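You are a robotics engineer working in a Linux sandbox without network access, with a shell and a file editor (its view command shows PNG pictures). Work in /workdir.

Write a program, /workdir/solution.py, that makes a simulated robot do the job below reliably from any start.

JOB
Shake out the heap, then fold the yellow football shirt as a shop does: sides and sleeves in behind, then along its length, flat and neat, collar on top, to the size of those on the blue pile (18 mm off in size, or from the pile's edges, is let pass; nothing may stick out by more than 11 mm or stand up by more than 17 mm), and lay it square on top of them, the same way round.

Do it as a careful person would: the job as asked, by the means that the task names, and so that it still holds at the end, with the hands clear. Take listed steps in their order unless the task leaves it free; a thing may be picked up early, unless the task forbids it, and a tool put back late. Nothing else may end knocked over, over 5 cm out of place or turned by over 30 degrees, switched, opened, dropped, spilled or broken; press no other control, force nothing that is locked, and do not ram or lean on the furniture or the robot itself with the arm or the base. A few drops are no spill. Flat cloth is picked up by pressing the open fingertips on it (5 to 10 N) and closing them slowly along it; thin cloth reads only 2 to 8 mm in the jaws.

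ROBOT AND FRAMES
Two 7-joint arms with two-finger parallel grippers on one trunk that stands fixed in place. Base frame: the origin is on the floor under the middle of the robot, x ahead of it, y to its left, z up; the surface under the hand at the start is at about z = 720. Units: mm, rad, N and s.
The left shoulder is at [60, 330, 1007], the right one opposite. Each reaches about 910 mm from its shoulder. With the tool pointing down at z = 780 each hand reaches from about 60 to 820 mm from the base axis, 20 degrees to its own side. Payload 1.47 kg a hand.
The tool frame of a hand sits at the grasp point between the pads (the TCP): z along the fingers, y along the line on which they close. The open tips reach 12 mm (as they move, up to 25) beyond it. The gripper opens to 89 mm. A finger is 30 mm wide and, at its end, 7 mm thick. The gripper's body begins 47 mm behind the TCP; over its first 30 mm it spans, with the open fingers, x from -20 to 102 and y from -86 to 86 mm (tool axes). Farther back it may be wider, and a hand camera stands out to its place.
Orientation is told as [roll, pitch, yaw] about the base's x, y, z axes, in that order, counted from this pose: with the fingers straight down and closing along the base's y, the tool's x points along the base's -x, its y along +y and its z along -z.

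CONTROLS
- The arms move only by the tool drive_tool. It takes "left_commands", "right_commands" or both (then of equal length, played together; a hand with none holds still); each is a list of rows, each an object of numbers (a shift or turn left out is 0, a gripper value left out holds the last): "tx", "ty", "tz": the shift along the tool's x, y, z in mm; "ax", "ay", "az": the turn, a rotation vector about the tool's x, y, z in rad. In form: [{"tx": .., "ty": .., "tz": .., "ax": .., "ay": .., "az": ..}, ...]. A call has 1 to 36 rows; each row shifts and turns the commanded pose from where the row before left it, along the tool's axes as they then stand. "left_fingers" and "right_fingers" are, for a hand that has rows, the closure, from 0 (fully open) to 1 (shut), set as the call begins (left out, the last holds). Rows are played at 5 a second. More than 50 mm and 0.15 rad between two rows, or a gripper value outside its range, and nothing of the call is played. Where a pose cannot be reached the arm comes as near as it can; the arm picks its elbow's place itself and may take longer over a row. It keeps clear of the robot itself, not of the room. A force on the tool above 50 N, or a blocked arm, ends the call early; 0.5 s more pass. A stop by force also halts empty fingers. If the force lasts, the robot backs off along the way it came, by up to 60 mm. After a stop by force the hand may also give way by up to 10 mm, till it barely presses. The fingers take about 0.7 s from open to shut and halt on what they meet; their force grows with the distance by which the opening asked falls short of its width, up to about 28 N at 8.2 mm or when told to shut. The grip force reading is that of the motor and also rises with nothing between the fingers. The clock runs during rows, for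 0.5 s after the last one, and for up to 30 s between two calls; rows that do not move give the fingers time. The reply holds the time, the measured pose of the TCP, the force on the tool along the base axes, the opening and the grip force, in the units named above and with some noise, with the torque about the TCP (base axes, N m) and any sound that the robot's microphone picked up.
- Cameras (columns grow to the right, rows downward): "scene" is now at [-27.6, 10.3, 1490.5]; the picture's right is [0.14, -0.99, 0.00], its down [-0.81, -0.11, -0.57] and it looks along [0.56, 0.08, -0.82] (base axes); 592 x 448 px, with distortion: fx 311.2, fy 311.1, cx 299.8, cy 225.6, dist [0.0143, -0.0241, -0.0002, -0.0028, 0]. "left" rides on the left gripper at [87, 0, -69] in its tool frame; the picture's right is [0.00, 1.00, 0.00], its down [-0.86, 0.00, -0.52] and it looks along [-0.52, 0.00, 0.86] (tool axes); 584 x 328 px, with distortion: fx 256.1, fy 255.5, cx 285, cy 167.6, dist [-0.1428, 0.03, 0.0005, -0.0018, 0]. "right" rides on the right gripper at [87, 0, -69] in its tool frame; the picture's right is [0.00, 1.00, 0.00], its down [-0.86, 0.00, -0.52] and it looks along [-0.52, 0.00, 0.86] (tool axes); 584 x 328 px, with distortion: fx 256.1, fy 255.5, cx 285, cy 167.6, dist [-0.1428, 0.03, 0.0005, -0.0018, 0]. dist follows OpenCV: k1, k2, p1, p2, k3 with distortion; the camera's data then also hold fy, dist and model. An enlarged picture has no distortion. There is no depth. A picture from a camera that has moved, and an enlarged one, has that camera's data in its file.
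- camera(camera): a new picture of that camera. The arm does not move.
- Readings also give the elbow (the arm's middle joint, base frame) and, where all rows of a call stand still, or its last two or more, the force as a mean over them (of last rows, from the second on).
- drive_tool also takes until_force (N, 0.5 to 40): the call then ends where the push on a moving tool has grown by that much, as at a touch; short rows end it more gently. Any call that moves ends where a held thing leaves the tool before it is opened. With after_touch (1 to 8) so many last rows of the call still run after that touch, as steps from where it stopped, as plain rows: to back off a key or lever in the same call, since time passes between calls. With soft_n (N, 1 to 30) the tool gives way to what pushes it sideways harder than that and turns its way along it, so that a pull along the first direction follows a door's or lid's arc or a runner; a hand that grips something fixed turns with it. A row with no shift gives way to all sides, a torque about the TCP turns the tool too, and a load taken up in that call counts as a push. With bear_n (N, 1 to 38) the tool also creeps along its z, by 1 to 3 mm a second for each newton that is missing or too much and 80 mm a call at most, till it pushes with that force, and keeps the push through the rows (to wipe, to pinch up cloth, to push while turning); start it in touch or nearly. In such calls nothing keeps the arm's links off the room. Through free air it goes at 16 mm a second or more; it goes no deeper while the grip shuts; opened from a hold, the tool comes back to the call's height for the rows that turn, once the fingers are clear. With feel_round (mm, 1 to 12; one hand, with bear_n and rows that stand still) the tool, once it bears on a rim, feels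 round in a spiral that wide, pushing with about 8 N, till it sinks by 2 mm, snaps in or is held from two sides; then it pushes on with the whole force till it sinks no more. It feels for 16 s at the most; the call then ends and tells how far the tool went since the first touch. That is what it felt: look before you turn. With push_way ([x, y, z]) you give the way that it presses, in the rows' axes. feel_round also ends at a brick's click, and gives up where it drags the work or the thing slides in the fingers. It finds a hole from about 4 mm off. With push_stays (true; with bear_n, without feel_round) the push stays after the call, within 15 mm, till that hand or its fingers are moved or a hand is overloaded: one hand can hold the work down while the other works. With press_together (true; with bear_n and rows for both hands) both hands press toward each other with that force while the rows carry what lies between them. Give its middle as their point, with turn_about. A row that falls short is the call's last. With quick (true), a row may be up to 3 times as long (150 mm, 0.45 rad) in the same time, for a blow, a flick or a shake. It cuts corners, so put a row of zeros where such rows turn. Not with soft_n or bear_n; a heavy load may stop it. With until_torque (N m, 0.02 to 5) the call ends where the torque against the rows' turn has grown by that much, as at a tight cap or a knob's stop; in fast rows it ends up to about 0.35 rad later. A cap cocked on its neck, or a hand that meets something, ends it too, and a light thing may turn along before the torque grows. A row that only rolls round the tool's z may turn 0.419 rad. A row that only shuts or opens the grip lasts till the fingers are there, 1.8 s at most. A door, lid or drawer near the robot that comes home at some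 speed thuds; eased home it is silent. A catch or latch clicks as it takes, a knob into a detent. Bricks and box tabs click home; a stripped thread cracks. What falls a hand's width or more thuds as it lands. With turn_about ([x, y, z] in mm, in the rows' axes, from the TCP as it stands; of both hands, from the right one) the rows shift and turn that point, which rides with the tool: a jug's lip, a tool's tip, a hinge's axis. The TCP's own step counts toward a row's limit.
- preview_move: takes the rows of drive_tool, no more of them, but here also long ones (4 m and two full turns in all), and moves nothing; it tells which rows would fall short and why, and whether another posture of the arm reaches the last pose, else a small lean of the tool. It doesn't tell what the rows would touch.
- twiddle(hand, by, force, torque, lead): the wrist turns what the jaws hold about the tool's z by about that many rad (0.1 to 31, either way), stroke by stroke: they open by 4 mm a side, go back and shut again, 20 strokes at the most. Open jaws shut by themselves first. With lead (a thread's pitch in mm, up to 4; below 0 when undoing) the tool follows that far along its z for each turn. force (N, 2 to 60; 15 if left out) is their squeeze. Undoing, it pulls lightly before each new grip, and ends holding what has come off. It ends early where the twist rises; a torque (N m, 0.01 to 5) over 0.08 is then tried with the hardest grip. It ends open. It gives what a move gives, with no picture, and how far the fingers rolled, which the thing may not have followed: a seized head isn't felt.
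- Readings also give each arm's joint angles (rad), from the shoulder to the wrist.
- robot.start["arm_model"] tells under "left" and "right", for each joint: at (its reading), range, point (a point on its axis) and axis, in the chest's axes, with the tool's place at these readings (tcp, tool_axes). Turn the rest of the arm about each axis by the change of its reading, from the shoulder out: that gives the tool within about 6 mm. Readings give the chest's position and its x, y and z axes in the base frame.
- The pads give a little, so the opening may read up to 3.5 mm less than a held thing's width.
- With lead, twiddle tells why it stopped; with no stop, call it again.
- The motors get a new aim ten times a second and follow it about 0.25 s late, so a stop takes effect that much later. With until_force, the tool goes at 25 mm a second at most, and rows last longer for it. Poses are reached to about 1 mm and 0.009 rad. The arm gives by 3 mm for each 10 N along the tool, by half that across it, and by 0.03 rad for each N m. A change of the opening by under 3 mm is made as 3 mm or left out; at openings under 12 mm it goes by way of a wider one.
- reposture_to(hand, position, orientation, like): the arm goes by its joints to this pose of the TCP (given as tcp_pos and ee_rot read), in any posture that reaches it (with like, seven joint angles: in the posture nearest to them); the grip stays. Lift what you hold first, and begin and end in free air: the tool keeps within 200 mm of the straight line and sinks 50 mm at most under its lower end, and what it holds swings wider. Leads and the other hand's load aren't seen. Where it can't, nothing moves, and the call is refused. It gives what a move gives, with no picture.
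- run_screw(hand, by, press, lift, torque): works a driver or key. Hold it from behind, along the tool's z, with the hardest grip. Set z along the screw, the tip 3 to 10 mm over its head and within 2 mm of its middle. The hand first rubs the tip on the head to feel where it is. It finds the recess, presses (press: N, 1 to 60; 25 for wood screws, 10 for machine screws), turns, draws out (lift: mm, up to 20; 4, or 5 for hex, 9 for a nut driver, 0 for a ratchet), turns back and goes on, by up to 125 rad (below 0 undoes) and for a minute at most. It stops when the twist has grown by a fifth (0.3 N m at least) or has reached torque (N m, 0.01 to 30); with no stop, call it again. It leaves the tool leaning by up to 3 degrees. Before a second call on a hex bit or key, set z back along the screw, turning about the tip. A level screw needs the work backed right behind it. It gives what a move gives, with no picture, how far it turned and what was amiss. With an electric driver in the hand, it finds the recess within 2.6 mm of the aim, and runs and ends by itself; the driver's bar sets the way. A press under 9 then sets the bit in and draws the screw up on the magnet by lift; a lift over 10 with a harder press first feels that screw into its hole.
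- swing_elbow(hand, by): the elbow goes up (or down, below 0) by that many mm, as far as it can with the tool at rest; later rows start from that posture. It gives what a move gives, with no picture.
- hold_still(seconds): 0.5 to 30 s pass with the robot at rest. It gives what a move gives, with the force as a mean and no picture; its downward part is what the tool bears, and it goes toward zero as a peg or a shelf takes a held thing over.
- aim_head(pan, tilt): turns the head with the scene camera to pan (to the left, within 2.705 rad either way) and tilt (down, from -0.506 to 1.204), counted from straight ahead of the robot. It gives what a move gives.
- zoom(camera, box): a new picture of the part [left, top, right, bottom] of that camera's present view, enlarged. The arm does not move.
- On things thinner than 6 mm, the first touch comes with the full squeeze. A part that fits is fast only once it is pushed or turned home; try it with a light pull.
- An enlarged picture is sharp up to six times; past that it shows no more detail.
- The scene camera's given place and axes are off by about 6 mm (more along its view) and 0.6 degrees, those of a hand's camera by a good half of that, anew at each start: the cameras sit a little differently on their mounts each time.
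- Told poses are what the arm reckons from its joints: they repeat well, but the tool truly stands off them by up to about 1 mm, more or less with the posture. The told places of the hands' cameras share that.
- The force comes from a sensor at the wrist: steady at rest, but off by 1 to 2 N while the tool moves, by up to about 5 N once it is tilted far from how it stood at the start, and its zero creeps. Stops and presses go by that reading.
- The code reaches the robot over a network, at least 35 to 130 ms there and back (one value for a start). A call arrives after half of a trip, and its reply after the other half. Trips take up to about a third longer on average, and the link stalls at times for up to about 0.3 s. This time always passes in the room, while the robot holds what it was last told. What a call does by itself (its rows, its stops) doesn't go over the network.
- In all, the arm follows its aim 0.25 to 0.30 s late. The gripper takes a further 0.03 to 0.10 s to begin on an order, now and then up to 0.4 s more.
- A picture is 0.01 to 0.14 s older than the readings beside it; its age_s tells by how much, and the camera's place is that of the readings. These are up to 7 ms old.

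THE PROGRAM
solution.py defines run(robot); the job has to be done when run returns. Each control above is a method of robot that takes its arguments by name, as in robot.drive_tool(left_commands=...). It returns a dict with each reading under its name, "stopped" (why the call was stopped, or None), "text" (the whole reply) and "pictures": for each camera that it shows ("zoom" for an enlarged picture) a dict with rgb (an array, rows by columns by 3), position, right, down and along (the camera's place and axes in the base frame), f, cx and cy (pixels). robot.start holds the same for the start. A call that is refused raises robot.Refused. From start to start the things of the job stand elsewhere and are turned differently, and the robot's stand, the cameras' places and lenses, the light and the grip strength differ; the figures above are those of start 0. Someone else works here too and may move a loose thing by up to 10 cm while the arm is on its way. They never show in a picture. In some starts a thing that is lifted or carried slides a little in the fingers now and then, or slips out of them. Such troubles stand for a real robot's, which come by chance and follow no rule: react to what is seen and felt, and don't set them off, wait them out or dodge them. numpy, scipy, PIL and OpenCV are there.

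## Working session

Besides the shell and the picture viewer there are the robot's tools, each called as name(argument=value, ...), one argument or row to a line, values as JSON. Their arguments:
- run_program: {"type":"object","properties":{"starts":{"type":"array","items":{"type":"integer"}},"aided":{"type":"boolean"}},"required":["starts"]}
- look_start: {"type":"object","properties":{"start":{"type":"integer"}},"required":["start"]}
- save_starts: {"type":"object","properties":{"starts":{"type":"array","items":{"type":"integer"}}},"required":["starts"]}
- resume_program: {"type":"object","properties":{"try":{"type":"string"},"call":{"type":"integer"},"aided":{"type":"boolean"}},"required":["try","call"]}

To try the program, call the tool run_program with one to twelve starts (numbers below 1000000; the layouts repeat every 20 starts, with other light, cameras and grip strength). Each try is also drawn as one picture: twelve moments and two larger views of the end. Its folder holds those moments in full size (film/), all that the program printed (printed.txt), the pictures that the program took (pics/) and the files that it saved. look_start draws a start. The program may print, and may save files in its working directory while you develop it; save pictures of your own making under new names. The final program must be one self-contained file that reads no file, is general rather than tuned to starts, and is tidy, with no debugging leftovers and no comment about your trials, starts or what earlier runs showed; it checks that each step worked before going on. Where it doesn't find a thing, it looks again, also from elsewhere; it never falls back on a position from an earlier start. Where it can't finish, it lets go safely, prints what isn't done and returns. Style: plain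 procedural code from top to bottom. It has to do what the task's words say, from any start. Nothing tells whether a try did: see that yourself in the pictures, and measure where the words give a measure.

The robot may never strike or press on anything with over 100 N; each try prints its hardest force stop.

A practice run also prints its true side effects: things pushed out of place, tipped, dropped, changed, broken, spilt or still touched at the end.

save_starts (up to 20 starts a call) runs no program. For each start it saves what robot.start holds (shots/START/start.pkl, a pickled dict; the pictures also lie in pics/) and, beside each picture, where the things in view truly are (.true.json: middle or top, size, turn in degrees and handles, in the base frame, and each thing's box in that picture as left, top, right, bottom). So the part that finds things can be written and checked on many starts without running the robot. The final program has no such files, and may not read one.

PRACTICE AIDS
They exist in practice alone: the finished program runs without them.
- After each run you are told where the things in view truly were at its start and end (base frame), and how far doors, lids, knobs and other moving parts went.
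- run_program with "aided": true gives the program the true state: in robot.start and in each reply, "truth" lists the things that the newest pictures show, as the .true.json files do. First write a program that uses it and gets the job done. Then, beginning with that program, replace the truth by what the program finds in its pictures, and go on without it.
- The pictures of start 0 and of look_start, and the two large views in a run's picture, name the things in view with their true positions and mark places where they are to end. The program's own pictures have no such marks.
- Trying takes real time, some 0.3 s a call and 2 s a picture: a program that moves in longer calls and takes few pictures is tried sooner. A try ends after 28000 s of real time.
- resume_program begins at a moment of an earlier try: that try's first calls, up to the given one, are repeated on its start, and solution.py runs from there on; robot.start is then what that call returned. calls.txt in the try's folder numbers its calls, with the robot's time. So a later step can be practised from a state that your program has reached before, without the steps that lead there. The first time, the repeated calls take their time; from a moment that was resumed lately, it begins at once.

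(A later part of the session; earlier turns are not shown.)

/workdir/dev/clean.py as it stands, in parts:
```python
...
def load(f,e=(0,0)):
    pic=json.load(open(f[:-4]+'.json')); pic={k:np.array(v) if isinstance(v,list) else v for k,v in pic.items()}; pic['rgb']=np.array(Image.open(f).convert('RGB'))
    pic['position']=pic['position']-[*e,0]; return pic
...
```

```bash
cd /workdir/dev; cat final.sh; cat mockfold.py; cat clean.py; grep -n "4000" *.py | head
```

```text
#!/bin/bash
cd /workdir/dev; python3 - <<'P'
parts = [''.join(l for l in open(f) if '#DBG' not in l).strip('\n') for f in ('a_motion.py', 'b_vision.py', 'c_spread.py', 'd_fold.py')]
open('../solution.py', 'w').write('\n\n\n'.join(parts) + '\n')
P
python3 -m py_compile ../solution.py
import sys; sys.path.insert(0,'/workdir/dev')
import mock, numpy as np, os, importlib.util, cv2
from PIL import Image
def T(k):
    t=np.array(Image.open('/workdir/runs/059_start90/v%02d.png'%k).convert('RGB')); t[t.sum(-1)==0]=np.median(t[t.sum(-1)>0],0); return t
os.system('rm -rf /tmp/mock; mkdir -p /tmp/mock'); os.chdir('/tmp/mock')
spec=importlib.util.spec_from_file_location('sol','/workdir/solution.py'); m=importlib.util.module_from_spec(spec); spec.loader.exec_module(m)
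r=mock.Robot(0,[T(6)]); m.S.update(robot=r,last=r.start,aim={},error={})
P=m.GRID[m.look(True)[0]]; pose=m.body_pose(P,m.heading(np.pi/2)); print(m.pull_shoulders(P,pose,8), r.n)
for k,f in ((8,lambda:m.fold_side(1)),(9,lambda:m.fold_side(-1)),(10,m.fold_half),(11,lambda:m.lay_on_pile((np.array([602.,-393]),m.heading(0.07)),True)),(8,m.fold_half),(8,lambda:m.fold_side(-1))):
    r.tex=[T(k)]; print(k,f(),r.n)
print(m.faults_on_pile((np.array([602.,-393]),m.heading(0.07))))
"""Re-measures the lays of a clean run from its pictures."""
import sys, glob, json, pickle, os, importlib.util, numpy as np, cv2
from PIL import Image
from multiprocessing import Pool
spec=importlib.util.spec_from_file_location('sol','/workdir/dev/solution_060.py'); m=importlib.util.module_from_spec(spec); spec.loader.exec_module(m)
np.set_printoptions(precision=0, suppress=True, linewidth=220)
def load(f,e=(0,0)):
    pic=json.load(open(f[:-4]+'.json')); pic={k:np.array(v) if isinstance(v,list) else v for k,v in pic.items()}; pic['rgb']=np.array(Image.open(f).convert('RGB'))
    pic['position']=pic['position']-[*e,0]; return pic
def cal(a,b,mask_of):
    t,s=(m.GRID[mask_of(load(f))] for f in (a,b)); sh=s.mean(0)-t.mean(0); return (sh+m.across(sh))/2
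def one(d):
    fs=sorted(glob.glob(d+'/pics/*.png'),key=lambda f:int(os.path.basename(f).split('_')[0]))[3:]
    kind=[os.path.basename(f).split('_')[1][:-4] for f in fs]
    eL=cal(fs[1],fs[2],m.shirt_mask); eR=None; out=[]; txt=''
    for i in range(len(fs)-2):
        if kind[i]=='zoom' and kind[i+1]=='right' and kind[i-1]=='zoom' and not (kind[i-2]=='right'):   # strip look, then pile
            j=i+1
            while j<len(fs) and kind[j]=='right': j+=1
            if eR is None: eR=cal(fs[j-3],fs[j-2],m.pile_mask)
            pile,*psz=m.fit_box(m.GRID[m.pile_mask(load(fs[j-1],eR))],m.heading(0))
            def pts(f,z):
                pic=load(f,eL); y,b=m.colours(pic,m.top_view(pic,z)); return m.GRID[m.shirt_in(y&m.ON_TABLE,b)[0]]
            P=pts(fs[i],728); pose=m.body_pose(P,m.heading(np.pi/2),410); t=m.sides(pose,P,[20,120,220,320,370,420]); nk=m.neck(pose,P)
            k=j
            while k+1<len(fs) and kind[k+1]=='zoom': k+=1
            Q=pts(fs[k],734); pp,*sz=m.fit_box(Q,m.heading(np.pi/2))
            txt+='%s strip %s neck %s packet %s at %s pile %s\n'%(d[-3:],np.ptp(t,axis=1),nk,np.array(sz),np.r_[pp[0],np.degrees(m.bearing(pp[1]))-90],np.r_[pile[0],np.degrees(m.bearing(pile[1])),psz])
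            if k+3<len(fs) and kind[k+1]=='right' and kind[k+2]=='zoom':
                pics=[load(fs[k+2],eR),load(fs[k+3],eR),load(fs[k+1],eR)]; pic=pics[2]
                n=len(out)+1; pickle.dump((pile,None,None,pics),open(d+'/end%d.pkl'%n,'wb'))
                y,b=m.colours(pic,m.top_view(pic,775)); mask=m.largest(m.morph(y&m.ON_TABLE,cv2.MORPH_OPEN,2)); G=m.GRID[mask]
                u,v=m.local(pile,G); beyond=np.array([-u.min(),u.max(),-v.min(),v.max()])-np.repeat(m.PILE_SIZE,2)/2
                fl=np.abs(m.sides(pile,G,range(-90,70,10)))-105.5; us=np.median(fl,0); poke=v.max()-np.percentile([m.top_edge(pile,G,o) for o in range(-90,91,10)],75)
                s=m.heights(pics[:2],pile); up=np.percentile(s,99)-np.median(s)
                F=('E' if np.abs([*beyond,*us]).max()>15 else '')+('S' if np.abs([beyond[:2].sum(),beyond[2:].sum(),us.sum()]).max()>16 else '')+('O' if max(*(fl.max(0)-us),poke)>11 else '')+('U' if up>16 else '')
                txt+='      lay%d L,R,near,far %s size %s usual %s bulge %s poke %.0f up %.0f  %s\n'%(n,beyond,np.array([np.ptp(u),np.ptp(v)]),us,fl.max(0)-us,poke,up,F or 'ok')
                out.append(dict(d=d,strip=t,nk=nk,sz=sz,pp=pp,pile=pile,beyond=beyond,us=us,bulge=fl.max(0)-us,poke=poke,up=up,eL=eL,eR=eR,P=P,Q=Q,G=G,psz=psz))
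    return 'errors %s %s\n'%(np.round(eL,1).tolist(),np.round(eR,1).tolist())+txt,out
if __name__=='__main__':
    with Pool(2) as p: res=p.map(one,sorted(glob.glob('/workdir/runs/'+sys.argv[1]+'*')),1)
    print(''.join(r[0] for r in res)); pickle.dump([o for r in res for o in r[1]],open('/tmp/lays_%s.pkl'%sys.argv[1],'wb'))
c_spread.py:156:                if misfit(mask, pose) < 20 and min(sleeves) > 4000:
solution_060.py:667:                if misfit(mask, pose) < 20 and min(sleeves) > 4000:
```

```bash
cd /workdir/dev; cat a_motion.py b_vision.py
```

```text
"""Shakes out a yellow shirt, folds it as a shop does and lays it on the blue pile."""
import cv2
import numpy as np
from scipy import ndimage
from scipy.spatial.transform import Rotation as Rot

HANDS = ("left", "right")
SIDE = {"left": 1, "right": -1}
SHOULDER = {h: np.array([60.0, 330.0 * SIDE[h], 1007.0]) for h in HANDS}
DOWN = np.diag([-1.0, 1.0, -1.0])
FINGERTIP, HAND_LENGTH = 26.0, 273.0
CAMERA = np.array([87.0, 0.0, -95.0])
FULL_REACH, WRIST_LIMIT = 913.0, -440.0
TABLE, PILE_TOP = 720.0, 761.0
PILE_SIZE = (211.0, 240.0)
# The flat shirt: offset from its middle line, and distance from the hem.
HEM, SLEEVE, COLLAR = (167, 0), (260, 355), (57, 474)
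HALF = np.array([(0, 0), HEM, (170, 283), (210, 268), SLEEVE, (152, 424), COLLAR, (0, 457)], float)
OUTLINE = np.vstack([HALF, HALF[-2:0:-1] * [-1, 1]])
# Where each hand waits: fingertip place, yaw, lean and the arm's joint angles.
PARKED = {"left": (np.array([479, 270, 1306]), np.pi, [0, -0.35, 0], [0.2, -0.2, 0, 1.26, -0.08, 1.72, 0.18]),
          "right": (np.array([380, -230, 1060]), -np.pi / 2, [0, 0, 0], [0.3, -0.49, 0, 2.15, 0, 1.47, -1.3])}
CAMERAS_LEFT = {"left": 1.5 * np.pi, "right": -np.pi / 2}
CAMERAS_INWARD = {"left": np.pi / 2, "right": -np.pi / 2}
S = {}


# ---------------------------------------------------------------- moving

def unit(v):
    v = np.asarray(v, float)
    return v / max(np.linalg.norm(v), 1e-9)


def heading(angle):
    return np.array([np.cos(angle), np.sin(angle)])


def bearing(v):
    return np.arctan2(v[1], v[0])


def across(a):
    return np.array([a[1], -a[0]])


def call(name, **args):
    reply = getattr(S["robot"], name)(**args)
    if "left_tcp_pos" in reply:
        S["last"] = reply
    dbg_call(name, args, reply)  #DBG
    return reply


def tcp(h):
    return np.array(S["last"][h + "_tcp_pos"], float)


def frame(h):
    return Rot.from_euler("xyz", S["last"][h + "_ee_rot"]).as_matrix() @ DOWN


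def aim(h):
    """The pose that the hand was last told to take, as far as it is known."""
    p, R = S["aim"].get(h, (tcp(h), frame(h)))
    return (p, R) if np.linalg.norm(p - tcp(h)) < 12 else (tcp(h), frame(h))


def tips(h):
    p, R = aim(h)
    return p + FINGERTIP * R[:, 2]


def tool(yaw, lean=(0, 0, 0)):
    return (Rot.from_rotvec(lean) * Rot.from_euler("z", yaw)).as_matrix() @ DOWN


def split(R, near):
    """An orientation as a yaw, near the given one, and a lean, which is a rotation vector."""
    hinge = np.cross([0, 0, -1.0], R[:, 2])
    lean = unit(hinge) * np.arctan2(np.linalg.norm(hinge), -R[2, 2])
    yaw = bearing((Rot.from_rotvec(-lean).as_matrix() @ R @ DOWN)[:, 0])
    return near + (yaw - near + np.pi) % (2 * np.pi) - np.pi, lean


def yaw_and_lean(h):
    return split(aim(h)[1], SIDE[h] * (S["last"][h + "_joint angles"][6] + 2.7))


def wrist_toward(way):
    """The lean that moves the wrist that way, by an angle equal to the vector's length."""
    return np.array([-way[1], way[0], 0.0])


def lean_for(h, tip, hinge=None, base=(0, 0, 0)):
    """The least lean (about the hinge, if given) beyond the base with which the fingertips reach the point."""
    over = -SIDE[h] * tip[1]
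    crowded = np.clip((440 - tip[0]) / 180, 0, 1) * np.clip((over - 40) / 140, 0, 1)
    out = unit((tip - SHOULDER[h])[:2] - [550 * crowded, 0])
    hinge = across(out) if hinge is None else hinge * (1 if hinge @ across(out) >= 0 else -1)
    wanted = crowded * np.clip((over - 70) / 420, 0, 0.8) * (hinge @ across(out))
    angles = np.arange(-30, 75) * 0.02
    leans = np.outer(angles, [*hinge, 0]) + base
    z = Rot.from_rotvec(leans).apply([0, 0, -1.0])
    wrist = tip - HAND_LENGTH * z - SHOULDER[h]
    along = (wrist * z).sum(1)
    reach = np.hypot(along, np.linalg.norm(wrist - along[:, None] * z, axis=1) - 76)
    return leans[np.argmin(np.maximum(np.abs(reach - 407) - 222, 0) + 10 * np.abs(angles - wanted))]


def play(paths, fingers=None, **options):
    """Drives the hands along equally long lists of poses, one row for each pose."""
    for i in range(0, len(next(iter(paths.values()))), 36):
        args = {h + "_fingers": float(closure) for h, closure in (fingers or {}).items()}
        for h, path in paths.items():
            p, R = aim(h)
            args[h + "_commands"] = []
            for q, Q in path[i:i + 36]:
                row = (*(R.T @ (q - p)), *Rot.from_matrix(R.T @ Q).as_rotvec())
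                args[h + "_commands"].append(dict(zip(("tx", "ty", "tz", "ax", "ay", "az"), map(float, row))))
                p, R = q, Q
        reply = call("drive_tool", **args, **options)
        arrived = not reply["stopped"]
        for h, path in paths.items():
            S["aim"][h] = path[i:i + 36][-1]
            arrived = arrived and ("bear_n" in options or np.linalg.norm(tcp(h) - S["aim"][h][0]) < 35)
            if reply["stopped"] or "bear_n" in options or "out of reach" in reply["text"]:
                del S["aim"][h]
        if not arrived:
            return False
    return True


def move(*legs, step=45.0, fingers=None, **options):
    """Each leg maps a hand to (fingertip place, yaw, lean). With no yaw it is kept; with no lean it suits the reach."""
    quick = step > 45
    now = {h: (tips(h), *yaw_and_lean(h)) for leg in legs for h in leg}
    paths = {h: [] for h in now}
    for leg in legs:
        goal, rows = dict(now), 1
        for h, given in leg.items():
            p, yaw, lean = (*given, None, None)[:3]
            p = np.array(p, float)
            goal[h] = (p, now[h][1] if yaw is None else yaw, lean_for(h, p) if lean is None else np.array(lean, float))
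            shift, turn, tilt = (np.linalg.norm(b - a) for a, b in zip(now[h], goal[h]))
            rows = max(rows, int(np.ceil(max(shift / step, (turn + tilt) / (0.3 if quick else 0.13)) - 1e-6)))
        for h in now:
            for k in range(1, rows + 1):
                p, yaw, lean = (a + (b - a) * k / rows for a, b in zip(now[h], goal[h]))
                R = tool(yaw, lean)
                paths[h].append((p - FINGERTIP * R[:, 2], R))
        now = goal
    return play(paths, fingers, **({"quick": True} if quick else {}), **options)


def stay(hands, rows=1, fingers=None, **options):
    return play({h: [aim(h)] * rows for h in hands}, fingers, **options)


def shifted(hands, shift):
    return {h: (tips(h) + shift,) for h in hands}


def pair(middle, z, width, angle, yaws=CAMERAS_LEFT):
    """Both hands on a level line; at angle 0 it runs along y, and the hands turn with it.

    Hands that are close together lean apart, and both lean away from the wall."""
    outward = {h: SIDE[h] * heading(angle + np.pi / 2) for h in HANDS}
    places = {h: np.array([*(middle + width / 2 * outward[h]), z]) for h in HANDS}
    ways = {h: max(190 - width, 0) / 400 * outward[h] for h in HANDS}
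    off_wall = [0, max((WRIST_LIMIT - places["right"][1]) / HAND_LENGTH - ways["right"][1], 0)]
    return {h: (places[h], yaws[h] + angle, lean_for(h, places[h], base=wrist_toward(ways[h] + off_wall))) for h in HANDS}


def jaw_yaw(way, near):
    """The yaw nearest to the given one at which the jaws close along that way."""
    return near + (bearing(way) - near) % np.pi - np.pi / 2


def holds(hands):
    return all(1.0 < S["last"][h + "_opening"] < 25 for h in hands)


def pinch(spots, closure=0.62, z=TABLE, tilt=(0, 0)):
    """Presses the open fingertips on the cloth at each hand's (place, yaw), shuts them along it and tries the hold.

    A tilt moves the wrists that way, so that the finger on that side stands lower."""
    middle = np.mean([p for p, _ in spots.values()], 0)

    def above(height):
        goals = {}
        for h, (p, yaw) in spots.items():
            apart = max(95 - np.linalg.norm(p - middle), 0) / 200 * unit(p - middle)
            lean = lean_for(h, np.array([*p, z + height]), heading(yaw + np.pi / 2), wrist_toward(apart + tilt))
            goals[h] = ([*p, z + height + 20 * np.sin(np.linalg.norm(lean))], yaw, lean)
        return goals

    if move(above(140), above(60), step=110, fingers={h: closure for h in spots}) and move(above(9), step=26):
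        stay(spots, 4, bear_n=8)
        stay(spots, 2, {h: 1 for h in spots}, bear_n=8)
        log('shut', [S["last"][h + "_opening"] for h in spots], [tips(h) for h in spots], [above(9)[h][2] for h in spots])  #DBG
        if holds(spots) and move({h: (tips(h) + [0, 0, 22], *above(9)[h][1:]) for h in spots}) and holds(spots):
            return True
    log('MISSED', [S["last"][h + "_opening"] for h in spots])  #DBG
    release(spots, closure)
    return False


def release(hands, closure=0.62):
    stay(hands, 1, {h: closure for h in hands})
    move({h: (tips(h) - 90 * aim(h)[1][:, 2], None, yaw_and_lean(h)[1]) for h in hands})


def put_down():
    """Lowers whatever the hands still hold onto the table, and lets go of it."""
    log('PUT DOWN', [S["last"][h + "_opening"] for h in HANDS], [tips(h) for h in HANDS])  #DBG
    if any(holds([h]) and tips(h)[2] > 860 for h in HANDS):
        yaws = {h: yaw_and_lean(h)[0] for h in HANDS}
        width = np.clip(np.linalg.norm(tips("left") - tips("right")), 180, 300)
        over, down = (pair([470, 200], z, width, 0, yaws) for z in (1200, 800))
        move({h: ([*(0.8 * tips(h) + 0.2 * over[h][0])[:2], max(tips(h)[2], 1200)],) for h in HANDS}, over, down)
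    release(HANDS)


def park():
    """Takes the hands up and out of the way, with the elbows upright; from there the left camera sees the table."""
    if any(tips(h)[2] < 835 for h in HANDS):
        move({h: ([*tips(h)[:2], max(tips(h)[2], 840)], *yaw_and_lean(h)) for h in HANDS})
    for h in sorted(HANDS, key=lambda h: SIDE[h] * tips(h)[1]):
        place, yaw, lean, joints = PARKED[h]
        R = tool(yaw, lean)
        pose = {"position": list(place - FINGERTIP * R[:, 2]), "orientation": list(Rot.from_matrix(R @ DOWN).as_euler("xyz"))}
        for _ in range(2):
            try:
                call("reposture_to", hand=h, like=joints, **pose)
                S["aim"].pop(h, None)
                break
            except S["robot"].Refused as why:
                log('REFUSED', why)  #DBG
                move({h: ((tips(h) + place) / 2, yaw)}, step=110)
        else:
            move({h: (place, yaw, lean)}, step=110)


def pull():
    """How hard the cloth draws the two hands toward each other."""
    force = np.subtract(S["last"]["right_ft_force"], S["last"]["left_ft_force"])
    return force @ unit(tips("left") - tips("right"))


# ---------------------------------------------------------------- seeing

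CELL = 2.0
GRID = np.array([900.0, 720.0]) - CELL * np.stack(np.mgrid[:400, :680], -1)
ON_TABLE = (GRID[..., 0] > 150) & (GRID[..., 0] < 772) & (GRID[..., 1] > -580) & (GRID[..., 1] < 645)


def project(pic, points):
    d = np.asarray(points, float) - pic["position"]
    z = np.maximum(d @ pic["along"], 1.0)
    x, y = np.clip(d @ pic["right"] / z, -2, 2), np.clip(d @ pic["down"] / z, -2, 2)
    if pic.get("dist") is not None:
        k1, k2, p1, p2, k3 = pic["dist"]
        r2 = x * x + y * y
        k = 1 + r2 * (k1 + r2 * (k2 + r2 * k3))
        x, y = x * k + 2 * p1 * x * y + p2 * (r2 + 2 * x * x), y * k + p1 * (r2 + 2 * y * y) + 2 * p2 * x * y
    return np.stack([pic["f"] * x + pic["cx"], pic.get("fy", pic["f"]) * y + pic["cy"]], -1)


def sample(pic, points):
    """The picture's colours at an array of points in the room; black where it doesn't show them."""
    uv = project(pic, points).astype(np.float32)
    return cv2.remap(cv2.GaussianBlur(pic["rgb"].astype(np.float32), (0, 0), 0.7), uv[..., 0], uv[..., 1], cv2.INTER_LINEAR)


def top_view(pic, z):
    return sample(pic, np.dstack([GRID, np.full(GRID.shape[:2], z)]))


def colours(pic, view):
    """Masks of the yellow and the blue in a view, judged against the colour of the table."""
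    table = top_view(pic, TABLE)[ON_TABLE]
    table = table[table[:, 0] > 0]
    grey = table[(table[:, 2] > 0.6 * table[:, 0]) & (table[:, 2] < 1.3 * table[:, 0])]
    r, g, b = np.moveaxis(view / (np.median(grey, 0) if len(grey) else 150), -1, 0)
    return (b < 0.31 * (r + g)) & (g > 0.6 * r) & (r > 0.12), (b > 0.65 * (r + g)) & (b > 0.15)


def disc(radius):
    return cv2.getStructuringElement(cv2.MORPH_ELLIPSE, (2 * int(radius / CELL) + 1,) * 2)


def morph(mask, operation, radius):
    return cv2.morphologyEx(mask.astype(np.uint8), operation, disc(radius)) > 0


def largest(mask):
    labels, count = ndimage.label(mask)
    return labels == 1 + np.argmax(np.bincount(labels.ravel())[1:]) if count else mask


def hull(mask):
    out = np.zeros(mask.shape, np.uint8)
    if mask.any():
        cv2.fillConvexPoly(out, cv2.convexHull(cv2.findNonZero(mask.astype(np.uint8))), 1)
    return out > 0


def shirt_in(yellow, blue):
    """Masks of the shirt and of the blue number on its front."""
    cloth = largest(morph(yellow, cv2.MORPH_OPEN, 2))
    pile = morph(morph(blue, cv2.MORPH_OPEN, 18), cv2.MORPH_DILATE, 14)
    number = morph(blue & ~pile & hull(cloth), cv2.MORPH_OPEN, 2)
    whole = cloth | morph(cloth | number, cv2.MORPH_CLOSE, 4) & morph(number, cv2.MORPH_DILATE, 6)
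    return ndimage.binary_fill_holes(whole), number


def picture(h, box=None):
    """A picture by a hand's camera, enlarged if a box is given, with the camera's known error taken out."""
    pic = call("zoom", camera=h, box=box)["pictures"]["zoom"] if box else call("camera", camera=h)["pictures"][h]
    return {**pic, "position": np.subtract(pic["position"], [*S["error"].get(h, (0, 0)), 0])}


def look(close=False, z=TABLE + 4):
    """Looks down on the table with the left hand's camera; gives the masks of the shirt and its number."""
    park()
    stay(["left"], 2, {"left": 0})
    pic = picture("left", [120, 10, 470, 260] if close else None)
    yellow, blue = colours(pic, top_view(pic, z))
    dbg_look(pic, z, shirt_in(yellow & ON_TABLE, blue)[0])  #DBG
    return shirt_in(yellow & ON_TABLE, blue)


def look_down(h, place, turn=0.0, box=None):
    """A picture from straight above a place."""
    yaw, lean = SIDE[h] * np.pi + turn, wrist_toward(-0.4 * heading(turn))
    camera = [place[0], max(place[1], -410), 1320 if h == "left" else 1200]
    move({h: (camera - tool(yaw, lean) @ CAMERA, yaw, lean)}, step=120, fingers={h: 0})
    stay([h], 2)
    return picture(h, box)


def shirt_mask(pic, z=TABLE):
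    yellow, blue = colours(pic, top_view(pic, z))
    return shirt_in(yellow & ON_TABLE, blue)[0]


def pile_mask(pic):
    return largest(morph(colours(pic, top_view(pic, PILE_TOP - 4))[1] & ON_TABLE, cv2.MORPH_OPEN, 6))


def calibrate(h, place, mask_of):
    """Finds by how much a hand's camera misplaces things: that error turns with the camera, while the thing stays."""
    S["error"][h] = (0, 0)
    for _ in range(2):
        turned, straight = (GRID[mask_of(look_down(h, place, turn))] for turn in (-np.pi / 2, 0))
        if 0.9 * len(turned) < len(straight) < 1.1 * len(turned):
            shift = straight.mean(0) - turned.mean(0)
            log('calibrate', h, (shift + across(shift)) / 2, len(turned), len(straight))  #DBG
            if np.linalg.norm(shift) < 30:
                S["error"][h] = (shift + across(shift)) / 2
                return


def area(mask):
    return mask.sum() * CELL ** 2


def extreme(P, way):
    reach = P @ unit(way)
    return P[reach > reach.max() - 2.5].mean(0)


def inward(P, corner):
    return unit(P[np.linalg.norm(P - corner, axis=1) < 45].mean(0) - corner)


def bluntness(mask):
    """On the outline, the share of the neighbourhood that is cloth; it is small at a sharp corner."""
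    filled = cv2.filter2D(mask.astype(np.float32), -1, disc(40) / np.float32(disc(40).sum()))
    return np.where(mask & ~ndimage.binary_erosion(mask), filled, np.inf)


def far_corner(mask, origin):
    """A point of the outline that is both far from the origin and sharp."""
    return GRID.reshape(-1, 2)[np.argmax(np.linalg.norm(GRID - origin, axis=2) - 250 * bluntness(mask))]


def sharp_corners(mask):
    blunt = bluntness(mask)
    return list(GRID[(blunt == ndimage.minimum_filter(blunt, 41)) & (blunt < 0.38)])


def spot(pose, u, v):
    """A pose is (origin, direction of the collar); u runs across the shirt and v along it."""
    return pose[0] + u * across(pose[1]) + v * pose[1]


def local(pose, P):
    return (P - pose[0]) @ across(pose[1]), (P - pose[0]) @ pose[1]


def sides(pose, P, spans):
    """The least and the greatest offset of the cloth at each distance from the hem."""
    u, v = local(pose, P)
    rows = [u[np.abs(v - s) < 3] for s in spans]
    return np.array([(r.min() - 0.5, r.max() + 0.5) if len(r) else (0, 0) for r in rows])


def body_pose(P, a, length=200):
    """Middle of the hem and direction of the collar, from the straight sides of the body."""
    spans = np.arange(40, length + 1, 10)
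    for _ in range(4):
        pose = (across(a) * np.median(P @ across(a)) + a * np.percentile(P @ a, 1), a)
        edges = sides(pose, P, spans)
        odd = np.ptp(edges, axis=1) - np.median(np.ptp(edges, axis=1))
        slope, shift = np.polyfit(spans, edges.mean(1), 1, w=1 / (1 + (odd / 6) ** 2))
        pose = (spot(pose, shift, 0), unit(a + slope * across(a)))
        a = pose[1]
    u, v = local(pose, P)
    hem = np.median([v[np.abs(u - s) < 3].min(initial=99) for s in range(-80, 81, 10)]) - 0.5
    return spot(pose, 0, hem), a


def neck(pose, P):
    """Offset of the collar's middle, and the distance of its top from the hem."""
    Q = np.column_stack(local(pose, P))
    halves = [Q[np.abs(Q[:, 0] - side * 60) < 45] for side in (1, -1)]
    return np.mean([extreme(half, [0, 1]) if len(half) else (0, 0) for half in halves], 0) + [0, 1.5]


def top_edge(pose, P, offset):
    u, v = local(pose, P)
    return v[np.abs(u - offset) < 3].max(initial=0)


def misfit(mask, pose):
    """The greatest half width of a patch that lies in the mask or in the flat shirt's outline, but not in both."""
    flat = np.zeros(mask.shape, np.uint8)
    corners = (GRID[0, 0] - [spot(pose, u, v) for u, v in OUTLINE]) / CELL
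    cv2.fillPoly(flat, [np.round(corners[:, ::-1]).astype(np.int32)], 1)
    return CELL * ndimage.distance_transform_edt(mask != (flat > 0)).max()


def folded_corners(mask, ends):
    """Fits the shirt's outline, folded over the line between the two ends, to the mask.

    Gives the places of the corners that are at these ends, and of those that lie free."""
    line, cell = (ends["right"], unit(ends["left"] - ends["right"])), 7
    span = np.linalg.norm(ends["left"] - ends["right"])

    def cells(u, v):
        return np.round(np.stack([v, u], -1) / cell).astype(np.int32) + 20

    u, v = local(line, GRID[mask])
    seen = np.zeros((110, 130), bool)
    seen[tuple(np.clip(cells(-u, v), 0, [129, 109]).T[::-1])] = True
    rim = np.vstack([np.linspace(a, b, int(np.linalg.norm(b - a) / 40) + 1, endpoint=False)
                     for a, b in zip(OUTLINE, np.roll(OUTLINE, -1, 0))])
    fits = []
    for a, b in ((a, b) for a in rim[rim[:, 0] >= 0] for b in rim if abs(np.linalg.norm(b - a) - span) < 45):
        u, v = local((a, unit(b - a)), OUTLINE)
        shape = np.zeros(seen.shape, np.uint8)
        for side in (1, -1):
            cv2.fillPoly(shape, [cells(side * u, v)], 1)
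        shape[:20] = 0
        shift = np.clip(np.round(np.argwhere(seen).mean(0) - np.argwhere(shape).mean(0)), -4, 4).astype(int)
        moved = np.roll(shape > 0, shift, (0, 1))
        fits.append(((moved & seen).sum() / (moved | seen).sum(), a, b, shift * cell, shape))
    held, free = {}, {}
    log('fit', max([fit[0] for fit in fits] + [0]), span)  #DBG
    if not fits or max(fit[0] for fit in fits) < 0.78:
        return held, free
    a, b, shift, shape = max(fits, key=lambda fit: fit[0])[1:]
    for name, corner, way in (("sleeve", SLEEVE, (1, 0.25)), ("hem", HEM, (1, -1))):
        for side in (1, -1):
            p = np.multiply(corner, [side, 1])
            (u, u2), (v, v2) = local((a, unit(b - a)), np.array([p, p + 30 * unit(way) * [side, 1]]))
            place, ahead = (spot(line, -abs(i) - shift[0], j + shift[1]) for i, j in ((u, v), (u2, v2)))
            near = GRID[mask][np.linalg.norm(GRID[mask] - place, axis=1) < 70]
            if min(np.linalg.norm(p - a), np.linalg.norm(p - b)) < 70:
                held[name, side] = ends["right" if np.linalg.norm(p - a) < 70 else "left"]
            elif len(near) and not shape[tuple(cells(abs(u2), v2)[::-1])]:
                free[name, side] = extreme(near, ahead - place)
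    return held, free


def fit_box(P, a):
    """Middle, direction and size of the rectangle round the points, with the direction near a."""
    turn = np.radians(cv2.minAreaRect(P.astype(np.float32))[2])
    a = heading(bearing(a) + (turn - bearing(a) + np.pi / 4) % (np.pi / 2) - np.pi / 4)
    u, v = local((np.zeros(2), a), P)
    middle = spot((np.zeros(2), a), (u.min() + u.max()) / 2, (v.min() + v.max()) / 2)
    return (middle, a), np.ptp(u) + 1, np.ptp(v) + 1


def find_pile():
    """Middle and direction of the blue pile, as seen from straight above it, or None."""
    for place in ([520, -290], [620, -400], [400, -200]):
        for _ in range(4):
            mask = pile_mask(look_down("right", place))
            if area(mask) < 8000:
                break
            pile, *size = fit_box(GRID[mask], heading(0))
            log('pile', pile, size)  #DBG
            if np.abs(np.subtract(size, PILE_SIZE)).max() < 30 and np.linalg.norm(pile[0] - place) < 60:
                if "right" in S["error"]:
                    return pile
                calibrate("right", pile[0], pile_mask)
            place = pile[0]
    return None


def heights(pics, pile):
    """Heights over the inner part of the pile: at the right one, the cloth's grain is the same in all pictures."""
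    places = spot(pile, *np.mgrid[-88:89, -100:91][..., None])
    levels, match = np.arange(PILE_TOP - 6, PILE_TOP + 80, 1.5), []
    for z in levels:
        grains = []
        for pic in pics:
            grain = np.log(sample(pic, np.dstack([places, np.full(places.shape[:2], z)]))[..., :2].sum(-1) + 8)
            grain -= cv2.GaussianBlur(grain, (0, 0), 3)
            grains.append(grain / np.sqrt(cv2.GaussianBlur(grain ** 2, (0, 0), 4) + 1e-6))
        match.append(cv2.GaussianBlur(np.sum(grains, 0) ** 2 - np.square(grains).sum(0), (0, 0), 6))
    return ndimage.median_filter(levels[np.argmax(match, 0)], 9)
```

```bash
cd /workdir/dev; cat c_spread.py; python3 - <<'P'
import pickle, numpy as np
np.set_printoptions(precision=0, suppress=True, linewidth=200)
L=pickle.load(open('/tmp/lays_060.pkl','rb'))
for o in L:
    b=o['beyond']
    print(o['d'][-3:], 'psz',np.array(o['psz']),'packet',np.array(o['sz']),'beyond',b,'size',np.array([211+b[:2].sum(),0]), 'us',o['us'],'bulge',o['bulge'],'poke %.0f up %.0f'%(o['poke'],o['up']))
P
```

```text
# ---------------------------------------------------------------- shaking out

HANG = np.array([485.0, 160.0])


def shake(hands):
    up, down = shifted(hands, [0, 0, 0]), shifted(hands, [0, 0, -95])
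    return move(down, down, up, up, down, down, up, step=100) and holds(hands)


def draw_out(P, corner, depth):
    """Lifts the shirt by one corner, shakes it and lays it out to the left."""
    way = inward(P, corner)
    dbg_mark([corner])  #DBG
    if not pinch({"left": (corner + depth * way, jaw_yaw(way, 2.7))}):
        return False
    done = move(shifted(["left"], [0, 0, 140]), {"left": ([450, 110, 1230], np.pi)}, {"left": ([450, 90, 1390],)}, step=110)
    done = done and holds(["left"]) and shake(["left"])
    done = move({"left": ([450, 90, 1310],)}, {"left": ([450, 560, 765],)}, step=65) and done and holds(["left"])
    release(["left"], 0.45)
    return done


def by_side(a, b):
    return dict(zip(HANDS, sorted((a, b), key=lambda p: -p[1])))


def within_reach(ends):
    apart = ends["left"] - ends["right"]
    return (np.linalg.norm(apart) > 260 and apart[1] > 60
            and all(np.linalg.norm(p - SHOULDER[h][:2]) < 760 for h, p in ends.items()))


def corner_grips(P, ends, depth):
    """Places and yaws at which the jaws close across the corner that each hand is to take."""
    grips = {}
    for h, corner in ends.items():
        way = inward(P, corner)
        turn = (bearing(way) + SIDE[h] * np.pi / 2 + np.pi) % (2 * np.pi) - np.pi
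        most = bearing(corner - SHOULDER[h][:2]) + (5.6 if h == "left" else -0.6)
        grips[h] = (corner + depth * way, min(CAMERAS_LEFT[h] + np.clip(turn, -2, 2), most))
    return grips


def hang_up():
    """Lifts the pinched shirt, spreads it till it is taut and shakes it; gives the hands' distance, or 0."""
    width = min(np.linalg.norm(tips("left") - tips("right")) - 20, 470)
    if not (move(shifted(HANDS, [0, 0, 100]), pair(HANG, 1170, width, 0), step=80) and holds(HANDS)):
        return 0
    slack = pull()
    while pull() - slack < 4 and width < 564:
        width = min(width + (8 if pull() - slack > 2.5 else 20), 564)
        if not (move(pair(HANG, 1170, width, 0)) and holds(HANDS)):
            return 0
    log('taut', width, pull() - slack)  #DBG
    width -= 14
    return width if move(pair(HANG, 1170, width, 0)) and shake(HANDS) else 0


def lay_away(width):
    """Lays the hanging shirt down, drawing it away from the robot."""
    path = ((300, 1110), (300, 1060), (620, 790), (680, 740))
    return move(*(pair([x, 240], z, width - 6, 0) for x, z in path), step=60) and holds(HANDS)


def crosswise(y, height, width):
    return pair([HANG[0], y], TABLE + height, width, -np.pi / 2)


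def lay_crosswise(width):
    """Turns the shirt that hangs by its sleeves and lays it down to the left; the way back opens out the collar."""
    turn = [pair(HANG - [0, 245 * k], 1170 - 55 * k, width, -np.pi / 2 * k) for k in (0.25, 0.5, 0.75, 1)]
    path = ((200, 170), (235, 150), (219, 115), (207, 70), (205, 12))
    return (move(*turn, step=40) and stay(HANDS, 4) and holds(HANDS)
            and move(*(crosswise(y, height, width) for y, height in path), step=35) and holds(HANDS))


def pull_shoulders(P, pose, depth):
    """Draws the shoulders away from the hem, which pulls out the ridge between the sleeves."""
    angle, offset = bearing(pose[1]) - np.pi, np.clip(87 + (neck(pose, P)[1] - 310) / 2, 87, 102)
    spots = {h: (spot(pose, side * offset, top_edge(pose, P, side * offset) - depth), CAMERAS_LEFT[h] + angle)
             for h, side in SIDE.items()}
    dbg_mark([s[0] for s in spots.values()])  #DBG
    if pinch(spots, tilt=0.08 * pose[1]):
        end = np.clip(pose[0][1], -45, -15) + 446 - 0.53 * (offset - 87)
        move(*(crosswise(end - short, height, 2 * offset + 4) for short, height in ((51, 45), (16, 25), (0, 8))), step=18)
        release(HANDS, 0.7)


def next_corners(mask):
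    """In a shirt that was laid away from the robot: both sleeve tips if they are sure, and single corners, best first."""
    P = GRID[mask]
    far_edge = P[P[:, 0] > min(620, P[:, 0].max() - 60)]
    ends = {h: extreme(far_edge, [0.4, SIDE[h]]) for h in HANDS}
    held, free = folded_corners(mask, ends)
    log('held', list(held), 'free', list(free))  #DBG
    held_tips, free_tips = ([p for (name, _), p in found.items() if name == "sleeve"] for found in (held, free))
    sure = len(held) == len(held_tips + free_tips) == 2 and len(held_tips) and ends["left"][1] - ends["right"][1] > 500
    middle = (ends["left"] + ends["right"]) / 2
    others = [p for p in sharp_corners(mask) if min(np.linalg.norm(p - end) for end in ends.values()) > 80]
    corners = (sorted(free_tips, key=lambda p: p[0]) + sorted(held_tips, key=lambda p: -abs(p[1] - P[:, 1].mean()))[:1]
               + sorted(others, key=lambda p: abs(p[1] - middle[1])) + [ends["right"]])
    return by_side(*held_tips, *free_tips) if sure else None, corners


def fetch():
    """Looks for the shirt on the right of the table and brings it back to the middle; tells whether it was seen."""
    for view in ([500, -280], [600, -400]):
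        mask = shirt_mask(look_down("right", view), PILE_TOP)
        if area(mask) > 5000:
            break
    else:
        return False
    place = GRID[np.unravel_index(np.argmax(ndimage.distance_transform_edt(mask)), mask.shape)]
    move({"right": ([*place, 860], -np.pi)}, step=110, fingers={"right": 0.4})
    move({"right": ([*place, TABLE],)}, until_force=3)
    if pinch({"right": (place, -np.pi)}, 0.4, tips("right")[2]):
        move({"right": ([*place, 1250],)}, {"right": ([450, 100, 1250],)}, {"right": ([450, 130, 800],)}, step=70)
        release(["right"], 0.4)
    return True


def shake_out():
    """Turns the heap into a flat shirt, front down and collar to the left; tells whether that came off.

    Hanging by its lowest point twice brings far corners to the ends. Hanging by these shows the sleeve tips,
    and hanging by the sleeve tips lets the shirt be laid out."""
    state, rounds, misses, pulls = "heap", 0, 0, 0
    state = S.pop('state', state)  #DBG
    for _ in range(60):
        mask, number = look(state == "crosswise")
        if area(mask) < 5000 or GRID[mask][:, 1].mean() < -110:
            if not fetch():
                return False
            state = "heap"
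            continue
        if "left" not in S["error"]:
            calibrate("left", GRID[mask].mean(0), shirt_mask)
            continue
        P, depth, ends = GRID[mask], (13, 20, 9)[misses % 3], None
        log('state', state, 'area', area(mask), 'number', area(number))  #DBG
        corner = far_corner(mask, P[len(P) * misses // 7 % len(P)] if misses > 1 else P.mean(0))
        if state in ("lifted", "drawn") and misses < 2:
            corner = far_corner(mask, extreme(P, [0, 1]))
            ends = by_side(far_corner(mask, corner), corner) if state == "drawn" else None
        elif state == "away" and misses < 3:
            ends, corners = next_corners(mask)
            corner = corners[(0, 0, 1, 0, 2)[rounds % 5] % len(corners)]
        elif state == "crosswise" and misses < 3:
            pose = body_pose(P, heading(np.pi / 2))
            body, top = np.ptp(sides(pose, P, range(40, 141, 20)), axis=1), neck(pose, P)[1]
            sleeves = [np.sum(side * local(pose, P)[0] > 178) * CELL ** 2 for side in (1, -1)]
            log('crosswise', 0, pose, body, neck(pose, P), 'misfit', misfit(mask, pose), sleeves)  #DBG
            face_down = area(number) < 300
            if face_down and pose[1][1] > 0.96 and np.abs(body - 2 * HEM[0]).max() < 35:
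                if misfit(mask, pose) < 20 and min(sleeves) > 4000:
                    return True
                if pulls < 4 and min(top_edge(pose, P, u) for u in (150, -150)) + 22 < top < 345 - pose[0][1]:
                    pull_shoulders(P, pose, (8, 6, 11, 8)[pulls])
                    pulls += 1
                    continue
            far = 1 if face_down else -1
            ends = {"left": extreme(P, [far, 0.2]), "right": extreme(P, [-far, -1.5])}
            corner = ends["left"]
        if ends is None or not within_reach(ends):
            if draw_out(P, corner, depth):
                state, rounds, misses = "lifted" if state == "heap" else "drawn", rounds + (state == "away"), 0
            else:
                state, misses = "heap", misses + 1
            continue
        dbg_mark(ends.values())  #DBG
        if not pinch(corner_grips(P, ends, depth)):
            misses += 1
            continue
        width, misses, pulls = hang_up(), 0, 0
        by_sleeves = state == "away" and width > 505
        if width and (lay_crosswise(width) if by_sleeves else lay_away(width)):
            state, rounds = "crosswise" if by_sleeves else "away", rounds + (state == "away" and not by_sleeves)
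            release(HANDS)
        else:
            state = "heap"
            put_down()
    return False


100 psz [210. 231.] packet [211. 255.] beyond [ 4.  2. -4.  6.] size [217.   0.] us [ 3. -3.] bulge [1. 5.] poke 3 up 8
103 psz [207. 228.] packet [210. 247.] beyond [1. 2. 4. 1.] size [214.   0.] us [-5. -1.] bulge [6. 4.] poke 10 up 9
106 psz [207. 229.] packet [210. 251.] beyond [-2.  5. -1.  6.] size [214.   0.] us [-5.  3.] bulge [3. 3.] poke 7 up 10
107 psz [208. 230.] packet [220. 252.] beyond [-4.  7. -8. 11.] size [214.   0.] us [-5.  2.] bulge [1. 5.] poke 6 up 8
109 psz [211. 235.] packet [221. 251.] beyond [11. 12.  5. -0.] size [234.   0.] us [10.  7.] bulge [2. 6.] poke 7 up 9
109 psz [210. 234.] packet [216. 258.] beyond [10.  3. -5. 16.] size [224.   0.] us [ 9. -2.] bulge [1. 5.] poke 8 up 8
109 psz [210. 235.] packet [221. 249.] beyond [10. 24.  7. -1.] size [245.   0.] us [ 6. 14.] bulge [ 3. 10.] poke 8 up 10
109 psz [210. 235.] packet [213. 249.] beyond [13.  4.  3.  1.] size [228.   0.] us [ 8. -0.] bulge [5. 5.] poke 6 up 8
111 psz [213. 236.] packet [213. 255.] beyond [ 5. 11.  4.  2.] size [227.   0.] us [4. 3.] bulge [2. 6.] poke 7 up 12
111 psz [213. 237.] packet [218. 255.] beyond [12.  7.  2.  7.] size [230.   0.] us [10.  6.] bulge [3. 2.] poke 6 up 10
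111 psz [213. 237.] packet [223. 243.] beyond [24.  8.  3. 10.] size [243.   0.] us [16.  5.] bulge [8. 3.] poke 9 up 9
111 psz [213. 237.] packet [213. 252.] beyond [10.  6. -3. 18.] size [227.   0.] us [8. 1.] bulge [3. 4.] poke 8 up 9
113 psz [208. 230.] packet [205. 251.] beyond [ 1.  5.  2. 15.] size [217.   0.] us [-0. -8.] bulge [ 2. 13.] poke 16 up 8
113 psz [208. 230.] packet [203. 253.] beyond [-6.  6.  7. -3.] size [210.   0.] us [-12.   1.] bulge [2. 5.] poke 3 up 14
114 psz [208. 229.] packet [199. 258.] beyond [ 0. -9.  9. -1.] size [203.   0.] us [ -1. -11.] bulge [2. 2.] poke 12 up 9
114 psz [208. 229.] packet [224. 254.] beyond [17.  0.  0.  0.] size [229.   0.] us [13. -3.] bulge [5. 4.] poke 5 up 16
114 psz [208. 230.] packet [209. 246.] beyond [10.  0.  6. -6.] size [222.   0.] us [ 7. -8.] bulge [4. 6.] poke 4 up 10
115 psz [203. 227.] packet [211. 253.] beyond [ 4.  2.  3. -5.] size [216.   0.] us [ 1. -2.] bulge [3. 2.] poke 5 up 8
116 psz [210. 234.] packet [214. 250.] beyond [ 7. 16.  6. -0.] size [235.   0.] us [-1.  8.] bulge [5. 9.] poke 9 up 6
116 psz [211. 234.] packet [212. 254.] beyond [2. 5. 3. 5.] size [218.   0.] us [0. 2.] bulge [2. 3.] poke 5 up 9
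118 psz [210. 232.] packet [211. 257.] beyond [ 6.  2. -5. 12.] size [218.   0.] us [ 4. -0.] bulge [2. 2.] poke 5 up 12
119 psz [209. 232.] packet [206. 253.] beyond [ 0. -2. -1.  5.] size [209.   0.] us [ -2. -10.] bulge [2. 9.] poke 6 up 8
```

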